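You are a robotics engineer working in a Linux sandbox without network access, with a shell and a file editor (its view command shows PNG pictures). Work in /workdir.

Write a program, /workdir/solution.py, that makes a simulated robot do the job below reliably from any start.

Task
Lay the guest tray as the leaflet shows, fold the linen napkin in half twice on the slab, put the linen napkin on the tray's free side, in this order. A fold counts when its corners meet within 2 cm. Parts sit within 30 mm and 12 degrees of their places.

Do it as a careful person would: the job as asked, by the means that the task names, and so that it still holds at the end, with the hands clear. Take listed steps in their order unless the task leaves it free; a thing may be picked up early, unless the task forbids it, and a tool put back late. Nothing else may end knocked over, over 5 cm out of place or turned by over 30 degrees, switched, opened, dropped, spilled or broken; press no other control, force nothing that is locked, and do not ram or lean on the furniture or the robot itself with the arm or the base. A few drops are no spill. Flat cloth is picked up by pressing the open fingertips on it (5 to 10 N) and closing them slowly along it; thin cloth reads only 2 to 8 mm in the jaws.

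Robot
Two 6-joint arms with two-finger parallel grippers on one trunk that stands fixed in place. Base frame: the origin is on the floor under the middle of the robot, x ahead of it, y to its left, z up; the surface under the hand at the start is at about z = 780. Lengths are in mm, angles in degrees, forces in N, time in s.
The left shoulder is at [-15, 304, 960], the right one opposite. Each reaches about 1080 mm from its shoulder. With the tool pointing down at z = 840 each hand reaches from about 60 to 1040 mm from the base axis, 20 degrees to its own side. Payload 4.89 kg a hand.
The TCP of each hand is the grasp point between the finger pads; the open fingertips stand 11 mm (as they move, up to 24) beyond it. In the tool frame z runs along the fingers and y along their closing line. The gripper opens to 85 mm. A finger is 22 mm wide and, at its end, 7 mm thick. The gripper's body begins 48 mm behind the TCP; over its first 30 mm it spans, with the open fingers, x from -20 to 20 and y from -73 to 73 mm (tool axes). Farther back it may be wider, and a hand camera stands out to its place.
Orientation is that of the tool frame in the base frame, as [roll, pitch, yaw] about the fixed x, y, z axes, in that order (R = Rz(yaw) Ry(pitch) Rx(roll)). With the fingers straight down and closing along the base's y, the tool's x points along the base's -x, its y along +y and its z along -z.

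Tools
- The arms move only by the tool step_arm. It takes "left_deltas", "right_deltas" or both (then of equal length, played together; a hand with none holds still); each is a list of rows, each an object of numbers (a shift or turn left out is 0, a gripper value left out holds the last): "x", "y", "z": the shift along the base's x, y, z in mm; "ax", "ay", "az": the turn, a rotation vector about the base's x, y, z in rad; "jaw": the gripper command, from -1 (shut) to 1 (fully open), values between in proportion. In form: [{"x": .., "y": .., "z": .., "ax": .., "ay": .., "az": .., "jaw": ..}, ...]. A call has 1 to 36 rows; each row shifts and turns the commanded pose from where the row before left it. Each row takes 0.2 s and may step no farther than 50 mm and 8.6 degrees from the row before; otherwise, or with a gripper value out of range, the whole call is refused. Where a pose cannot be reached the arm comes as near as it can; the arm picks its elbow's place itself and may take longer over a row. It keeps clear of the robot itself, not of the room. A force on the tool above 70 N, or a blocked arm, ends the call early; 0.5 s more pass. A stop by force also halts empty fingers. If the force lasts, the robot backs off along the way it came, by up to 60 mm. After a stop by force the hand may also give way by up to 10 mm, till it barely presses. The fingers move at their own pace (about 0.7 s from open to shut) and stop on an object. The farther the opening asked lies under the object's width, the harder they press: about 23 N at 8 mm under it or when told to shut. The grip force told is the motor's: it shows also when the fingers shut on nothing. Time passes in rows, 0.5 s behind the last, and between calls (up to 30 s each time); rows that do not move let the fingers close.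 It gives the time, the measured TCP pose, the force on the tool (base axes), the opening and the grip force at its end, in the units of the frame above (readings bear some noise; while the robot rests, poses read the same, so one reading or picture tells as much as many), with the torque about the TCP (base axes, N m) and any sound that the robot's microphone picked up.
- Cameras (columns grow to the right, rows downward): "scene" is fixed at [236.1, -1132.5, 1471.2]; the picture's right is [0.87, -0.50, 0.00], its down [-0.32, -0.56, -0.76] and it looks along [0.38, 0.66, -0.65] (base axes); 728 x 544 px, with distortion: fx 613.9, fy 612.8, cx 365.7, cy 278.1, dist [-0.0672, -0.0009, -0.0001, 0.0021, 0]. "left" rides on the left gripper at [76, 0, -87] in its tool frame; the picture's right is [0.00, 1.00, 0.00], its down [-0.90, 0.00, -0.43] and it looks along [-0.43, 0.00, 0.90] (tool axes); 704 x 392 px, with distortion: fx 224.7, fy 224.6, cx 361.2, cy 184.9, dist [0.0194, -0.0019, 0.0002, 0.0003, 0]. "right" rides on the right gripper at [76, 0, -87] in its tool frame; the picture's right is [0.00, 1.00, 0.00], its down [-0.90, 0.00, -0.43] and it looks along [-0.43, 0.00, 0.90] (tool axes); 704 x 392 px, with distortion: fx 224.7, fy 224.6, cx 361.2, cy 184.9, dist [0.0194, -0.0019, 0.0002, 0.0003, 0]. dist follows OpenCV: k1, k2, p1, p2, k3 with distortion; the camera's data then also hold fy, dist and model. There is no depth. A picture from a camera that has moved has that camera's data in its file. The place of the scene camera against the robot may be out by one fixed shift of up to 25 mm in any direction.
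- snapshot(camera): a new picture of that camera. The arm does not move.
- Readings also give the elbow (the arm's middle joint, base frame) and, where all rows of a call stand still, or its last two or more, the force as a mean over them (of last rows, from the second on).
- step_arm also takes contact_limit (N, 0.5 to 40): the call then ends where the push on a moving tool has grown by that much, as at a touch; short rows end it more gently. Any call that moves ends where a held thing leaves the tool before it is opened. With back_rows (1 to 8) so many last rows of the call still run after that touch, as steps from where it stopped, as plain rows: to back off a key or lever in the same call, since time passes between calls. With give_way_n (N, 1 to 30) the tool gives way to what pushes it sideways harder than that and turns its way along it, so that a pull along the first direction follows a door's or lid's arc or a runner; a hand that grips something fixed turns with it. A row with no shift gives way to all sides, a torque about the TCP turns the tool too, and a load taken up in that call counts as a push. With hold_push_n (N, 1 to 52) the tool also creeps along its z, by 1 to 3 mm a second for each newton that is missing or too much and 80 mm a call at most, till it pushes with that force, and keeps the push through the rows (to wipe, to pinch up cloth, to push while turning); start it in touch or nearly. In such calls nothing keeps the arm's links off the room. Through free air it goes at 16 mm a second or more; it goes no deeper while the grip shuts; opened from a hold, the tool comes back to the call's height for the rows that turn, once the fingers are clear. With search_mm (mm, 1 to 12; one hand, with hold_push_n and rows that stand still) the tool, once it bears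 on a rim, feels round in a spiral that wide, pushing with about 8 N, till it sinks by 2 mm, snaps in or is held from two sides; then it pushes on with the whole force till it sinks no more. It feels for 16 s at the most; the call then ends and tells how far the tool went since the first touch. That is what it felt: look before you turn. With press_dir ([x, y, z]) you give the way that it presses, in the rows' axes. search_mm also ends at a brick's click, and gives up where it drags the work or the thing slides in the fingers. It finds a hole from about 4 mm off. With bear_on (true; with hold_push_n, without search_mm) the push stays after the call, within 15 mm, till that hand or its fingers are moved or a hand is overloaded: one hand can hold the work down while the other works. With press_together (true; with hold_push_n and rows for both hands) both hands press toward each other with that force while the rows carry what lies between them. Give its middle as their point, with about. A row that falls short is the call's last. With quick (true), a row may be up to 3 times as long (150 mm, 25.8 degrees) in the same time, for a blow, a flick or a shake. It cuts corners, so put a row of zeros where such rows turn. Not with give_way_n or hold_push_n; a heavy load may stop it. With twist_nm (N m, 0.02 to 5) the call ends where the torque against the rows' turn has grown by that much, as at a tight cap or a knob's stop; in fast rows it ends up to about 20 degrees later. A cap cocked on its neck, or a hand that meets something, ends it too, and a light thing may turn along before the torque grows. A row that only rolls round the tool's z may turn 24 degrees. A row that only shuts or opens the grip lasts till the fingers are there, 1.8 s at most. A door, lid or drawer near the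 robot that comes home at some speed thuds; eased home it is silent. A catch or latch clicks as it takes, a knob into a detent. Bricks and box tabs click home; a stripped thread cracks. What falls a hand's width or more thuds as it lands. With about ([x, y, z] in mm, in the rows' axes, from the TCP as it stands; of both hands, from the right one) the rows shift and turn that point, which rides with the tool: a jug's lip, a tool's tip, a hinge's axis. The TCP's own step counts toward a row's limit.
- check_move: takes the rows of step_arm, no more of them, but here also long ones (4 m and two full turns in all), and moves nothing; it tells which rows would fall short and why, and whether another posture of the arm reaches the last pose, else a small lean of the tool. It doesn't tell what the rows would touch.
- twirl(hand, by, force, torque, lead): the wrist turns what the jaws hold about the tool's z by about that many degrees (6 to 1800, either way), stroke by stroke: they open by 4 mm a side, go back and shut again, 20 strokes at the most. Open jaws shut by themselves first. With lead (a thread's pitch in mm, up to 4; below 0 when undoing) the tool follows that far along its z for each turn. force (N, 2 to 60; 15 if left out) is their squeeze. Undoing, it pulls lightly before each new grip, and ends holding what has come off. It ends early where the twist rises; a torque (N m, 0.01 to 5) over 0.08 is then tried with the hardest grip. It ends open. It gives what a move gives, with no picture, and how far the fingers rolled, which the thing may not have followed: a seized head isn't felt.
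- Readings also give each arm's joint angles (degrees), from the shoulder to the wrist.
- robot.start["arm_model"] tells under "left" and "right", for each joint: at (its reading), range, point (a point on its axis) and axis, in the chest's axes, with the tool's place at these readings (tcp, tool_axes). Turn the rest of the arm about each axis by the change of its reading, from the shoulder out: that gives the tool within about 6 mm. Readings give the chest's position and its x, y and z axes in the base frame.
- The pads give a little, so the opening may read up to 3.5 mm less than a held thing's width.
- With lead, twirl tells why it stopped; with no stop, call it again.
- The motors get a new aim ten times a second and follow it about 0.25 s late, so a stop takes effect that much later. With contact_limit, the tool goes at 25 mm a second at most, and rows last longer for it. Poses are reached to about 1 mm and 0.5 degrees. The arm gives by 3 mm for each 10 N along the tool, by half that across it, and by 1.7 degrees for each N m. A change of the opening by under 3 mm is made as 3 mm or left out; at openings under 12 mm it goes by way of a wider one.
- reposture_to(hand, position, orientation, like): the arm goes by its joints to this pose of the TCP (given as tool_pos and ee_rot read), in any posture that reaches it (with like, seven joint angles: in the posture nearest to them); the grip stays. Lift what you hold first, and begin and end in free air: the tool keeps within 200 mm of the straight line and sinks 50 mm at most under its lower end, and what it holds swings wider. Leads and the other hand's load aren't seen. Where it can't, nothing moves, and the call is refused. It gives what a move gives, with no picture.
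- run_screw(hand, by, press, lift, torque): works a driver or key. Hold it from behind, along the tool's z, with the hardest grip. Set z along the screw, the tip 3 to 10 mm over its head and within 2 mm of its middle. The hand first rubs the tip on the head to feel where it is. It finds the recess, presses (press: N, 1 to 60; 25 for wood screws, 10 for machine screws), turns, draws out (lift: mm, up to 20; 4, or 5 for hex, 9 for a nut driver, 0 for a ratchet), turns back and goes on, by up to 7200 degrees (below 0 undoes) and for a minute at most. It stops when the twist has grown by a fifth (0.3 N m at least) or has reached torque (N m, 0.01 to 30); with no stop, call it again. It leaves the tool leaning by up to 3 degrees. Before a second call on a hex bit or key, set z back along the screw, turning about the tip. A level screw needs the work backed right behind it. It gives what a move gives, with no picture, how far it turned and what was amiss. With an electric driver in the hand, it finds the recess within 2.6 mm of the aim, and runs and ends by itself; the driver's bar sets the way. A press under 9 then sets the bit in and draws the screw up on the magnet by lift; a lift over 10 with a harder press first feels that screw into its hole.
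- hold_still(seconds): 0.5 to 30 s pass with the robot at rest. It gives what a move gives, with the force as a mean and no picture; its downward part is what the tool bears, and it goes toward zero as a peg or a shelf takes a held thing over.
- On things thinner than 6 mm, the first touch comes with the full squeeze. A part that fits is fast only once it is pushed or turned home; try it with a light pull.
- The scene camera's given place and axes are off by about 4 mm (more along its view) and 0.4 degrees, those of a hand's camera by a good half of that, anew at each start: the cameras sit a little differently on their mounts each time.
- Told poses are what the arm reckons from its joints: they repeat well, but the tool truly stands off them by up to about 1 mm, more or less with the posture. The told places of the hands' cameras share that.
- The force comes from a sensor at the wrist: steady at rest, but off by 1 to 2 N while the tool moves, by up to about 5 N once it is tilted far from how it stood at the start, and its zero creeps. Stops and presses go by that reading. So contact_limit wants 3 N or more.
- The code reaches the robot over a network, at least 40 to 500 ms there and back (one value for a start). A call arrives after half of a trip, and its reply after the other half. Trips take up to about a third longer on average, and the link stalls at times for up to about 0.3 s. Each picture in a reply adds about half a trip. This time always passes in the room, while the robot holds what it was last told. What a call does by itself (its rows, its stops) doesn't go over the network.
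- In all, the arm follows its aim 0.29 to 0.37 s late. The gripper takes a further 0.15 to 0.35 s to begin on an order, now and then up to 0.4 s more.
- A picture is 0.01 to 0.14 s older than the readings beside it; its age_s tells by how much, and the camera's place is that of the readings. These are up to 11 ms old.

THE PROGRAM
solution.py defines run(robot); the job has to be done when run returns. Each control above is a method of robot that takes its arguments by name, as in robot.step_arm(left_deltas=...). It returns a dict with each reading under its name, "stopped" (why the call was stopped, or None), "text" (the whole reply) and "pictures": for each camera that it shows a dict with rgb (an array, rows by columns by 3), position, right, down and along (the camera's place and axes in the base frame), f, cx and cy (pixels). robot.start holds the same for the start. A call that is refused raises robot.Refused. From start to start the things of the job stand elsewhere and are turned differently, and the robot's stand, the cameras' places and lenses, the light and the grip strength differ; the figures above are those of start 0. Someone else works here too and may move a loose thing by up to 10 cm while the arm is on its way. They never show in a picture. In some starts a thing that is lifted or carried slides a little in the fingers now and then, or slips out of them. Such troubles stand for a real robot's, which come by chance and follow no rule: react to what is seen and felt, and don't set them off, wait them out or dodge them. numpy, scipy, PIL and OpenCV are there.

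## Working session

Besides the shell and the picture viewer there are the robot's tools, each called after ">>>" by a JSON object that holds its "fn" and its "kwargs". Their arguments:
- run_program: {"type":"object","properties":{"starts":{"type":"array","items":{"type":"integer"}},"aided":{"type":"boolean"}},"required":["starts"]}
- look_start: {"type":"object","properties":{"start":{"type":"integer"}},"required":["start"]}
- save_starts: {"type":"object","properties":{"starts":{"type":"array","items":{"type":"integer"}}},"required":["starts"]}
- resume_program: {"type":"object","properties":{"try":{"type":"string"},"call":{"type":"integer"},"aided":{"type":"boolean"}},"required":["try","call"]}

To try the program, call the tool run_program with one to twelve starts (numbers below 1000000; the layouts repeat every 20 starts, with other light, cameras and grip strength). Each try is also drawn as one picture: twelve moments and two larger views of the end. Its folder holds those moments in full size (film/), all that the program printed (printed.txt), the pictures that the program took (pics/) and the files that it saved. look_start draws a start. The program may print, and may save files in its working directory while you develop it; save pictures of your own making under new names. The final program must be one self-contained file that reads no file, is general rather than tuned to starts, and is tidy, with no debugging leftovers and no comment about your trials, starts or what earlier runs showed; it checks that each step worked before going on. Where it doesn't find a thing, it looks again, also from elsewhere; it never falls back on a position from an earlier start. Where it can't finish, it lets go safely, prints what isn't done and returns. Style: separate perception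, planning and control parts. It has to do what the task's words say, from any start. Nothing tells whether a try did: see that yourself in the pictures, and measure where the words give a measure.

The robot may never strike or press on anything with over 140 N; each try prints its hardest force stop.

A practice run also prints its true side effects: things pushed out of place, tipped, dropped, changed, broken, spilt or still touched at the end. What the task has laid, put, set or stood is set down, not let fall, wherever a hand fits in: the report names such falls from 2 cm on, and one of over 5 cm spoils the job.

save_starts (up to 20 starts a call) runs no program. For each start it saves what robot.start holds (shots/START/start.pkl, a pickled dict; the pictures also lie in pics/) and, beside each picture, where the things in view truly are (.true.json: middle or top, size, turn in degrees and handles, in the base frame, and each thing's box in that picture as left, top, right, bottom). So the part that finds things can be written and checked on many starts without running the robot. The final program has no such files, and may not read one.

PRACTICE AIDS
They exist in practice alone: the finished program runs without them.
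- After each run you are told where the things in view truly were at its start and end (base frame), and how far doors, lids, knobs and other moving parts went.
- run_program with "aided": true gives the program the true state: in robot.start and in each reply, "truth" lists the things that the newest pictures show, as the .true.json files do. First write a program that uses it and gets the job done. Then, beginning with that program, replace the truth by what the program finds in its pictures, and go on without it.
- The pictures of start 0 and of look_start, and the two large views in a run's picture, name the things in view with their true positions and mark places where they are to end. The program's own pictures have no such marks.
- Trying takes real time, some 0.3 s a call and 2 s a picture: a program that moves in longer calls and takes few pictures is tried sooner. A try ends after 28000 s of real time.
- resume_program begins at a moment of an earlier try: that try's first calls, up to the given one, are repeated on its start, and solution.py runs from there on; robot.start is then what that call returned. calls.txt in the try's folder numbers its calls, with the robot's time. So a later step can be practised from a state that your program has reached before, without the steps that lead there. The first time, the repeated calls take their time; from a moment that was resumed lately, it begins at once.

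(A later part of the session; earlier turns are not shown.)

>>> {"fn": "run_program", "kwargs": {"starts": [120,121,122,123,124,125,126,127,128,129,130,131], "aided": true}}

```text
start 120: the program ran to its end; ended at 572 s after 260 calls; force stops 0; side effects: none; picture: runs/078_start120/film.png
truly, at the start (base frame, mm): guest tray middle [595.0, -400.0, 792.0], turned -89.0 degrees; teacup middle [866.0, -662.0, 811.0], turned 13.0 degrees; teacup middle [725.0, -79.0, 811.0], turned 131.0 degrees; creamer middle [806.0, -544.0, 813.0], turned -88.0 degrees; tea saucer middle [544.0, -22.0, 791.0], turned -5.0 degrees; wrapped tea cake middle [798.0, -426.0, 791.0], turned -103.0 degrees; wrapped rice cake middle [805.0, -322.0, 791.0], turned -96.0 degrees; linen napkin middle [556.0, -848.0, 799.0], its own corners [[562.0, -822.0, 781.0], [519.0, -916.0, 781.0], [532.0, -849.0, 837.0], [574.0, -723.0, 781.0]], 25% lying open; slab top [920.0, -300.0, 780.0], turned -90.0 degrees; tray's free side top [546.0, -315.0, 782.0], turned -89.0 degrees
truly, at the end (base frame, mm): guest tray middle [522.0, -369.0, 792.0], turned -115.0 degrees; teacup middle [589.0, -423.0, 814.0], turned 64.0 degrees; teacup middle [645.0, -308.0, 814.0], turned 63.0 degrees; creamer middle [549.0, -529.0, 816.0], turned -113.0 degrees; tea saucer middle [436.0, -429.0, 794.0], turned -15.0 degrees; wrapped tea cake middle [468.0, -444.0, 804.0], turned -108.0 degrees; wrapped rice cake middle [431.0, -426.0, 801.0], turned -115.0 degrees; linen napkin middle [517.0, -273.0, 787.0], its own corners [[607.0, -251.0, 784.0], [592.0, -258.0, 783.0], [605.0, -253.0, 785.0], [608.0, -246.0, 784.0]], 26% lying open; slab top [920.0, -300.0, 780.0],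 turned -90.0 degrees; tray's free side top [515.0, -272.0, 782.0], turned -115.0 degrees

start 121: the program ran to its end; ended at 1517 s after 532 calls; force stops 0; side effects: none; picture: runs/078_start121/film.png
truly, at the start (base frame, mm): guest tray middle [400.0, -260.0, 792.0], turned -90.0 degrees; teacup middle [610.0, -557.0, 811.0], turned 80.0 degrees; teacup middle [548.0, 42.0, 811.0], turned 100.0 degrees; creamer middle [621.0, -401.0, 813.0], turned -82.0 degrees; tea saucer middle [361.0, 76.0, 791.0], turned -130.0 degrees; wrapped tea cake middle [595.0, -328.0, 791.0], turned -93.0 degrees; wrapped rice cake middle [603.0, -183.0, 791.0], turned -99.0 degrees; linen napkin middle [341.0, -626.0, 797.0], its own corners [[355.0, -608.0, 781.0], [284.0, -697.0, 781.0], [418.0, -725.0, 781.0], [394.0, -507.0, 781.0]], 34% lying open; slab top [720.0, -150.0, 780.0], turned -90.0 degrees; tray's free side top [352.0, -175.0, 782.0], turned -90.0 degrees; leaflet middle [813.0, -290.0, 913.0], turned -85.0 degrees
truly, at the end (base frame, mm): guest tray middle [400.0, -260.0, 792.0], turned -90.0 degrees; teacup middle [481.0, -281.0, 814.0], turned 91.0 degrees; teacup middle [484.0, -152.0, 814.0], turned 91.0 degrees; creamer middle [484.0, -388.0, 816.0], turned -89.0 degrees; tea saucer middle [343.0, -346.0, 794.0], turned -129.0 degrees; wrapped tea cake middle [348.0, -346.0, 801.0], turned -91.0 degrees; wrapped rice cake middle [348.0, -347.0, 823.0], turned -91.0 degrees; linen napkin middle [502.0, 270.0, 782.0], its own corners [[391.0, 404.0, 781.0], [637.0, 398.0, 790.0], [636.0, 133.0, 784.0], [380.0, 139.0, 781.0]], 92% lying open; slab top [720.0, -150.0, 780.0], turned -90.0 degrees; tray's free side top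 [352.0, -175.0, 782.0], turned -90.0 degrees; large cup middle [539.0, 558.0, 814.0], turned 58.0 degrees; tower post middle [480.0, -890.0, 894.0], turned -90.0 degrees
Stopped: dev time cap. Not done: folding the napkin and putting it on the tray; the last check of the tray.

start 122: the program ran to its end; ended at 1239 s after 516 calls; force stops 0; side effects: none; picture: runs/078_start122/film.png
truly, at the start (base frame, mm): guest tray middle [437.0, -347.0, 792.0], turned -90.0 degrees; teacup middle [696.0, -632.0, 811.0], turned -34.0 degrees; teacup middle [569.0, -28.0, 811.0], turned -29.0 degrees; creamer middle [690.0, -482.0, 813.0], turned -109.0 degrees; tea saucer middle [395.0, 29.0, 791.0], turned -94.0 degrees; wrapped tea cake middle [663.0, -391.0, 791.0], turned -94.0 degrees; wrapped rice cake middle [654.0, -300.0, 791.0], turned -98.0 degrees; linen napkin middle [330.0, -763.0, 796.0], its own corners [[367.0, -757.0, 781.0], [330.0, -845.0, 781.0], [382.0, -753.0, 801.0], [352.0, -623.0, 781.0]], 27% lying open; slab top [770.0, -250.0, 780.0], turned -90.0 degrees; tray's free side top [390.0, -262.0, 782.0], turned -90.0 degrees; leaflet middle [874.0, -268.0, 913.0], turned -95.0 degrees
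truly, at the end (base frame, mm): guest tray middle [437.0, -347.0, 792.0], turned -90.0 degrees; teacup middle [520.0, -366.0, 814.0], turned 89.0 degrees; teacup middle [521.0, -239.0, 814.0], turned 91.0 degrees; creamer middle [518.0, -477.0, 816.0], turned -95.0 degrees; tea saucer middle [381.0, -436.0, 794.0], turned -95.0 degrees; wrapped tea cake middle [380.0, -437.0, 800.0], turned -90.0 degrees; wrapped rice cake middle [381.0, -438.0, 822.0], turned -90.0 degrees; linen napkin middle [392.0, -257.0, 789.0], its own corners [[448.0, -194.0, 784.0], [447.0, -194.0, 784.0], [455.0, -193.0, 797.0], [452.0, -192.0, 788.0]], 25% lying open; slab top [770.0, -250.0, 780.0], turned -90.0 degrees; tray's free side top [390.0, -262.0, 782.0], turned -90.0 degrees; large cup middle [589.0, 458.0, 814.0], turned 58.0 degrees

start 123: the program ran to its end; ended at 504 s after 232 calls; force stops 0; side effects: none; picture: runs/078_start123/film.png
truly, at the start (base frame, mm): guest tray middle [500.0, -210.0, 792.0], turned -90.0 degrees; teacup middle [754.0, -524.0, 811.0], turned -20.0 degrees; teacup middle [637.0, 139.0, 811.0], turned -175.0 degrees; creamer middle [724.0, -338.0, 813.0], turned -72.0 degrees; tea saucer middle [464.0, 150.0, 791.0], turned -92.0 degrees; wrapped tea cake middle [693.0, -261.0, 791.0], turned -104.0 degrees; wrapped rice cake middle [705.0, -176.0, 791.0], turned -112.0 degrees; linen napkin middle [424.0, -621.0, 797.0], its own corners [[438.0, -617.0, 781.0], [397.0, -699.0, 781.0], [471.0, -711.0, 781.0], [480.0, -490.0, 781.0]], 34% lying open; slab top [820.0, -100.0, 780.0], turned -90.0 degrees; tray's free side top [452.0, -125.0, 782.0], turned -90.0 degrees; tower post middle [580.0, -840.0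, 894.0], turned -90.0 degrees; tower post middle [580.0, -895.0, 894.0], turned -90.0 degrees; filter stone middle [470.0, -870.0, 799.0], turned -90.0 degrees
truly, at the end (base frame, mm): guest tray middle [500.0, -210.0, 792.0], turned -90.0 degrees; teacup middle [583.0, -229.0, 814.0], turned 90.0 degrees; teacup middle [583.0, -101.0, 814.0], turned 94.0 degrees; creamer middle [587.0, -337.0, 816.0], turned -88.0 degrees; tea saucer middle [445.0, -298.0, 794.0], turned -94.0 degrees; wrapped tea cake middle [445.0, -298.0, 800.0], turned -90.0 degrees; wrapped rice cake middle [447.0, -297.0, 822.0], turned -90.0 degrees; linen napkin middle [454.0, -127.0, 786.0], its own corners [[519.0, -60.0, 784.0], [518.0, -64.0, 784.0], [514.0, -60.0, 788.0], [514.0, -59.0, 785.0]], 26% lying open; slab top [820.0, -100.0, 780.0], turned -90.0 degrees; tray's free side top [452.0, -125.0, 782.0], turned -90.0 degrees; large cup middle [639.0, 608.0, 814.0], turned 58.0 degrees; tower post middle [580.0, -840.0, 894.0], turned -90.0 degrees

start 124: the program ran to its end; ended at 1361 s after 537 calls; force stops 0; side effects: none; picture: runs/078_start124/film.png
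truly, at the start (base frame, mm): guest tray middle [600.0, -310.0, 792.0], turned -90.0 degrees; teacup middle [964.0, -635.0, 811.0], turned -98.0 degrees; teacup middle [727.0, 27.0, 811.0], turned -90.0 degrees; creamer middle [808.0, -464.0, 813.0], turned -87.0 degrees; tea saucer middle [507.0, 23.0, 791.0], turned 76.0 degrees; wrapped tea cake middle [803.0, -374.0, 791.0], turned -97.0 degrees; wrapped rice cake middle [788.0, -227.0, 791.0], turned -79.0 degrees; linen napkin middle [516.0, -715.0, 796.0], its own corners [[529.0, -703.0, 781.0], [525.0, -795.0, 807.0], [573.0, -795.0, 781.0], [539.0, -575.0, 781.0]], 31% lying open; slab top [920.0, -200.0, 780.0], turned -90.0 degrees; tray's free side top [552.0, -225.0, 782.0], turned -90.0 degrees
truly, at the end (base frame, mm): guest tray middle [600.0, -310.0, 792.0], turned -90.0 degrees; teacup middle [684.0, -330.0, 814.0], turned 90.0 degrees; teacup middle [686.0, -202.0, 814.0], turned 86.0 degrees; creamer middle [690.0, -434.0, 816.0], turned -91.0 degrees; tea saucer middle [547.0, -395.0, 794.0], turned 76.0 degrees; wrapped tea cake middle [551.0, -395.0, 801.0], turned -91.0 degrees; wrapped rice cake middle [552.0, -396.0, 823.0], turned -91.0 degrees; linen napkin middle [558.0, 60.0, 782.0], its own corners [[419.0, 178.0, 791.0], [478.0, -33.0, 788.0], [697.0, -51.0, 781.0], [680.0, 200.0, 784.0]], 91% lying open; tray's free side top [552.0, -225.0, 782.0], turned -90.0 degrees; large cup middle [739.0, 508.0, 814.0], turned 58.0 degrees
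Stopped: dev time cap. Not done: folding the napkin and putting it on the tray; the last check of the tray.

start 125: the program ran to its end; ended at 1428 s after 602 calls; force stops 0; side effects: none; picture: runs/078_start125/film.png
truly, at the start (base frame, mm): guest tray middle [555.0, -353.0, 792.0], turned -91.0 degrees; teacup middle [736.0, -694.0, 811.0], turned -115.0 degrees; teacup middle [686.0, -26.0, 811.0], turned 2.0 degrees; creamer middle [786.0, -504.0, 813.0], turned -97.0 degrees; tea saucer middle [486.0, -14.0, 791.0], turned -114.0 degrees; wrapped tea cake middle [768.0, -378.0, 791.0], turned -93.0 degrees; wrapped rice cake middle [765.0, -276.0, 791.0], turned -95.0 degrees; linen napkin middle [503.0, -721.0, 797.0], its own corners [[513.0, -720.0, 781.0], [463.0, -800.0, 781.0], [494.0, -710.0, 828.0], [557.0, -595.0, 781.0]], 27% lying open; slab top [870.0, -250.0, 780.0], turned -90.0 degrees; tray's free side top [509.0, -267.0, 782.0], turned -91.0 degrees
truly, at the end (base frame, mm): guest tray middle [559.0, -364.0, 792.0], turned -90.0 degrees; teacup middle [642.0, -382.0, 814.0], turned 86.0 degrees; teacup middle [640.0, -255.0, 814.0], turned 93.0 degrees; creamer middle [639.0, -493.0, 816.0], turned -91.0 degrees; tea saucer middle [503.0, -450.0, 794.0], turned -113.0 degrees; wrapped tea cake middle [502.0, -449.0, 800.0], turned -91.0 degrees; wrapped rice cake middle [503.0, -450.0, 822.0], turned -91.0 degrees; linen napkin middle [498.0, -51.0, 783.0], its own corners [[590.0, 113.0, 781.0], [649.0, -139.0, 786.0], [473.0, -146.0, 781.0], [335.0, 39.0, 770.0]], 88% lying open; slab top [870.0, -250.0, 780.0], turned -90.0 degrees; tray's free side top [510.0, -279.0, 782.0], turned -90.0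 degrees; large cup middle [689.0, 458.0, 814.0], turned 58.0 degrees
Stopped: dev time cap. Not done: folding the napkin and putting it on the tray; the last check of the tray.

start 126: the program ran to its end; ended at 74 s after 35 calls; force stops 0; side effects: none; picture: runs/078_start126/film.png
truly, at the start (base frame, mm): guest tray middle [465.0, -247.0, 792.0], turned -86.0 degrees; teacup middle [749.0, -577.0, 811.0], turned 93.0 degrees; teacup middle [605.0, 64.0, 811.0], turned -5.0 degrees; creamer middle [687.0, -380.0, 813.0], turned -106.0 degrees; tea saucer middle [402.0, 132.0, 791.0], turned 100.0 degrees; wrapped tea cake middle [714.0, -272.0, 791.0], turned -83.0 degrees; wrapped rice cake middle [716.0, -198.0, 791.0], turned -91.0 degrees; linen napkin middle [380.0, -625.0, 795.0], its own corners [[425.0, -656.0, 784.0], [391.0, -715.0, 781.0], [445.0, -563.0, 812.0], [406.0, -507.0, 781.0]], 26% lying open; slab top [820.0, -150.0, 780.0], turned -90.0 degrees; tray's free side top [411.0, -166.0, 782.0], turned -86.0 degrees; leaflet middle [873.0, -236.0, 913.0], turned -85.0 degrees; tower post middle [580.0, -890.0, 894.0], turned -90.0 degrees
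truly, at the end (base frame, mm): guest tray middle [465.0, -247.0, 792.0], turned -86.0 degrees; teacup middle [749.0, -577.0, 811.0], turned 93.0 degrees; teacup middle [605.0, 64.0, 811.0], turned -5.0 degrees; creamer middle [687.0, -380.0, 813.0], turned -106.0 degrees; tea saucer middle [402.0, 132.0, 791.0], turned 100.0 degrees; wrapped tea cake middle [714.0, -272.0, 791.0], turned -83.0 degrees; wrapped rice cake middle [716.0, -198.0, 791.0], turned -91.0 degrees; linen napkin middle [380.0, -625.0, 795.0], its own corners [[425.0, -656.0, 784.0], [391.0, -715.0, 781.0], [445.0, -563.0, 812.0], [406.0, -507.0, 781.0]], 26% lying open; tray's free side top [411.0, -166.0, 782.0], turned -86.0 degrees; large cup middle [639.0, 558.0, 814.0], turned 58.0 degrees
Stopped: the cup 2 is not to be seen. Not done: laying the tray; folding the napkin and putting it on the tray; the last check of the tray.

start 127: the program ran to its end; ended at 1391 s after 536 calls; force stops 0; side effects: none; picture: runs/078_start127/film.png
truly, at the start (base frame, mm): guest tray middle [550.0, -260.0, 792.0], turned -90.0 degrees; teacup middle [792.0, -538.0, 811.0], turned -148.0 degrees; teacup middle [672.0, 57.0, 811.0], turned 16.0 degrees; creamer middle [755.0, -381.0, 813.0], turned -110.0 degrees; tea saucer middle [488.0, 108.0, 791.0], turned -14.0 degrees; wrapped tea cake middle [740.0, -301.0, 791.0], turned -87.0 degrees; wrapped rice cake middle [738.0, -183.0, 791.0], turned -104.0 degrees; linen napkin middle [473.0, -684.0, 798.0], its own corners [[506.0, -687.0, 781.0], [470.0, -770.0, 781.0], [519.0, -664.0, 802.0], [502.0, -554.0, 781.0]], 25% lying open; slab top [870.0, -150.0, 780.0], turned -90.0 degrees; tray's free side top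 [502.0, -175.0, 782.0], turned -90.0 degrees; leaflet middle [933.0, -161.0, 913.0], turned -90.0 degrees
truly, at the end (base frame, mm): guest tray middle [550.0, -260.0, 792.0], turned -90.0 degrees; teacup middle [633.0, -281.0, 814.0], turned 90.0 degrees; teacup middle [635.0, -153.0, 814.0], turned 91.0 degrees; creamer middle [642.0, -384.0, 816.0], turned -95.0 degrees; tea saucer middle [493.0, -346.0, 794.0], turned -14.0 degrees; wrapped tea cake middle [498.0, -347.0, 801.0], turned -90.0 degrees; wrapped rice cake middle [501.0, -346.0, 823.0], turned -90.0 degrees; linen napkin middle [496.0, 189.0, 786.0], its own corners [[546.0, 58.0, 781.0], [553.0, 63.0, 786.0], [562.0, 325.0, 783.0], [494.0, 273.0, 780.0]], 41% lying open; slab top [870.0, -150.0, 780.0], turned -90.0 degrees; tray's free side top [502.0, -175.0, 782.0], turned -90.0 degrees; large cup middle [689.0, 558.0, 814.0], turned 58.0 degrees
Stopped: dev time cap. Not done: folding the napkin and putting it on the tray; the last check of the tray.

start 128: the program ran to its end; ended at 1369 s after 510 calls; force stops 0; side effects: none; picture: runs/078_start128/film.png
truly, at the start (base frame, mm): guest tray middle [603.0, -409.0, 792.0], turned -90.0 degrees; teacup middle [859.0, -739.0, 811.0], turned -11.0 degrees; teacup middle [746.0, -103.0, 811.0], turned 82.0 degrees; creamer middle [811.0, -572.0, 813.0], turned -91.0 degrees; tea saucer middle [538.0, -57.0, 791.0], turned -152.0 degrees; wrapped tea cake middle [806.0, -428.0, 791.0], turned -65.0 degrees; wrapped rice cake middle [795.0, -322.0, 791.0], turned -83.0 degrees; linen napkin middle [552.0, -858.0, 795.0], its own corners [[554.0, -838.0, 781.0], [499.0, -932.0, 781.0], [666.0, -919.0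, 781.0], [602.0, -734.0, 781.0]], 33% lying open; slab top [920.0, -300.0, 780.0], turned -90.0 degrees; tray's free side top [555.0, -324.0, 782.0], turned -90.0 degrees
truly, at the end (base frame, mm): guest tray middle [603.0, -409.0, 792.0], turned -90.0 degrees; teacup middle [688.0, -429.0, 814.0], turned 90.0 degrees; teacup middle [688.0, -301.0, 814.0], turned 91.0 degrees; creamer middle [687.0, -539.0, 816.0], turned -90.0 degrees; tea saucer middle [548.0, -496.0, 794.0], turned -153.0 degrees; wrapped tea cake middle [547.0, -496.0, 800.0], turned -90.0 degrees; wrapped rice cake middle [545.0, -498.0, 822.0], turned -90.0 degrees; linen napkin middle [588.0, 107.0, 787.0], its own corners [[500.0, -52.0, 782.0], [593.0, 110.0, 780.0], [695.0, 196.0, 781.0], [528.0, 117.0, 781.0]], 41% lying open; slab top [920.0, -300.0, 780.0], turned -90.0 degrees; tray's free side top [555.0, -324.0, 782.0], turned -90.0 degrees
Stopped: dev time cap. Not done: folding the napkin and putting it on the tray; the last check of the tray.

start 129: the program ran to its end; ended at 541 s after 225 calls; force stops 0; side effects: none; picture: runs/078_start129/film.png
truly, at the start (base frame, mm): guest tray middle [536.0, -309.0, 792.0], turned -91.0 degrees; teacup middle [735.0, -615.0, 811.0], turned -172.0 degrees; teacup middle [695.0, 8.0, 811.0], turned 36.0 degrees; creamer middle [736.0, -473.0, 813.0], turned -90.0 degrees; tea saucer middle [469.0, 29.0, 791.0], turned -97.0 degrees; wrapped tea cake middle [767.0, -316.0, 791.0], turned -92.0 degrees; wrapped rice cake middle [768.0, -223.0, 791.0], turned -83.0 degrees; linen napkin middle [495.0, -755.0, 796.0], its own corners [[508.0, -749.0, 781.0], [493.0, -846.0, 781.0], [491.0, -715.0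, 815.0], [525.0, -618.0, 781.0]], 24% lying open; slab top [870.0, -200.0, 780.0], turned -90.0 degrees; tray's free side top [489.0, -224.0, 782.0], turned -91.0 degrees
truly, at the end (base frame, mm): guest tray middle [536.0, -309.0, 792.0], turned -91.0 degrees; teacup middle [617.0, -331.0, 814.0], turned 92.0 degrees; teacup middle [621.0, -203.0, 814.0], turned 94.0 degrees; creamer middle [620.0, -442.0, 816.0], turned -92.0 degrees; tea saucer middle [480.0, -396.0, 794.0], turned -98.0 degrees; wrapped tea cake middle [482.0, -396.0, 800.0], turned -92.0 degrees; wrapped rice cake middle [486.0, -396.0, 822.0], turned -92.0 degrees; linen napkin middle [494.0, -221.0, 786.0], its own corners [[561.0, -157.0, 785.0], [556.0, -158.0, 784.0], [562.0, -158.0, 786.0], [561.0, -156.0, 786.0]], 26% lying open; tray's free side top [489.0, -224.0, 782.0], turned -91.0 degrees; large cup middle [689.0, 508.0, 814.0], turned 58.0 degrees

start 130: the program ran to its end; ended at 1322 s after 502 calls; force stops 0; side effects: none; picture: runs/078_start130/film.png
truly, at the start (base frame, mm): guest tray middle [551.0, -388.0, 792.0], turned -91.0 degrees; teacup middle [753.0, -684.0, 811.0], turned -163.0 degrees; teacup middle [673.0, -101.0, 811.0], turned 8.0 degrees; creamer middle [784.0, -572.0, 813.0], turned -91.0 degrees; tea saucer middle [512.0, -51.0, 791.0], turned -89.0 degrees; wrapped tea cake middle [755.0, -424.0, 791.0], turned -76.0 degrees; wrapped rice cake middle [756.0, -347.0, 791.0], turned -86.0 degrees; linen napkin middle [498.0, -812.0, 796.0], its own corners [[505.0, -797.0, 784.0], [470.0, -892.0, 781.0], [526.0, -900.0, 781.0], [556.0, -686.0, 781.0]], 33% lying open; slab top [870.0, -300.0, 780.0], turned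 -90.0 degrees; tray's free side top [504.0, -303.0, 782.0], turned -91.0 degrees
truly, at the end (base frame, mm): guest tray middle [551.0, -388.0, 792.0], turned -91.0 degrees; teacup middle [633.0, -409.0, 814.0], turned 91.0 degrees; teacup middle [636.0, -281.0, 814.0], turned 91.0 degrees; creamer middle [638.0, -517.0, 816.0], turned -92.0 degrees; tea saucer middle [496.0, -475.0, 794.0], turned -89.0 degrees; wrapped tea cake middle [498.0, -475.0, 800.0], turned -91.0 degrees; wrapped rice cake middle [500.0, -475.0, 822.0], turned -91.0 degrees; linen napkin middle [512.0, -300.0, 787.0], its own corners [[578.0, -235.0, 784.0], [571.0, -232.0, 790.0], [574.0, -237.0, 791.0], [584.0, -255.0, 789.0]], 25% lying open; slab top [870.0, -300.0, 780.0], turned -90.0 degrees; tray's free side top [504.0, -303.0, 782.0], turned -91.0 degrees; large cup middle [689.0, 408.0, 814.0], turned 58.0 degrees

start 131: the program ran to its end; ended at 1355 s after 491 calls; force stops 0; side effects: none; picture: runs/078_start131/film.png
truly, at the start (base frame, mm): guest tray middle [473.0, -260.0, 792.0], turned -87.0 degrees; teacup middle [723.0, -552.0, 811.0], turned 174.0 degrees; teacup middle [597.0, 56.0, 811.0], turned 74.0 degrees; creamer middle [724.0, -418.0, 813.0], turned -87.0 degrees; tea saucer middle [403.0, 127.0, 791.0], turned 173.0 degrees; wrapped tea cake middle [695.0, -326.0, 791.0], turned -115.0 degrees; wrapped rice cake middle [677.0, -197.0, 791.0], turned -72.0 degrees; linen napkin middle [514.0, -637.0, 796.0], its own corners [[534.0, -640.0, 781.0], [491.0, -723.0, 781.0], [582.0, -656.0, 789.0], [584.0, -527.0, 781.0]], 30% lying open; slab top [820.0, -150.0, 780.0], turned -90.0 degrees; tray's free side top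 [420.0, -177.0, 782.0], turned -87.0 degrees; leaflet middle [913.0, -205.0, 913.0], turned -102.0 degrees
truly, at the end (base frame, mm): guest tray middle [473.0, -260.0, 792.0], turned -87.0 degrees; teacup middle [555.0, -276.0, 814.0], turned 93.0 degrees; teacup middle [550.0, -148.0, 814.0], turned 93.0 degrees; creamer middle [565.0, -383.0, 816.0], turned -90.0 degrees; tea saucer middle [421.0, -349.0, 794.0], turned 174.0 degrees; wrapped tea cake middle [423.0, -349.0, 800.0], turned -88.0 degrees; wrapped rice cake middle [423.0, -349.0, 822.0], turned -88.0 degrees; linen napkin middle [560.0, 230.0, 785.0], its own corners [[592.0, 62.0, 781.0], [686.0, 274.0, 781.0], [556.0, 240.0, 781.0], [428.0, 208.0, 780.0]], 68% lying open; slab top [820.0, -150.0, 780.0], turned -90.0 degrees; tray's free side top [420.0, -177.0, 782.0], turned -87.0 degrees; large cup middle [639.0, 558.0, 814.0], turned 58.0 degrees
Stopped: dev time cap. Not done: folding the napkin and putting it on the tray; the last check of the tray.
```

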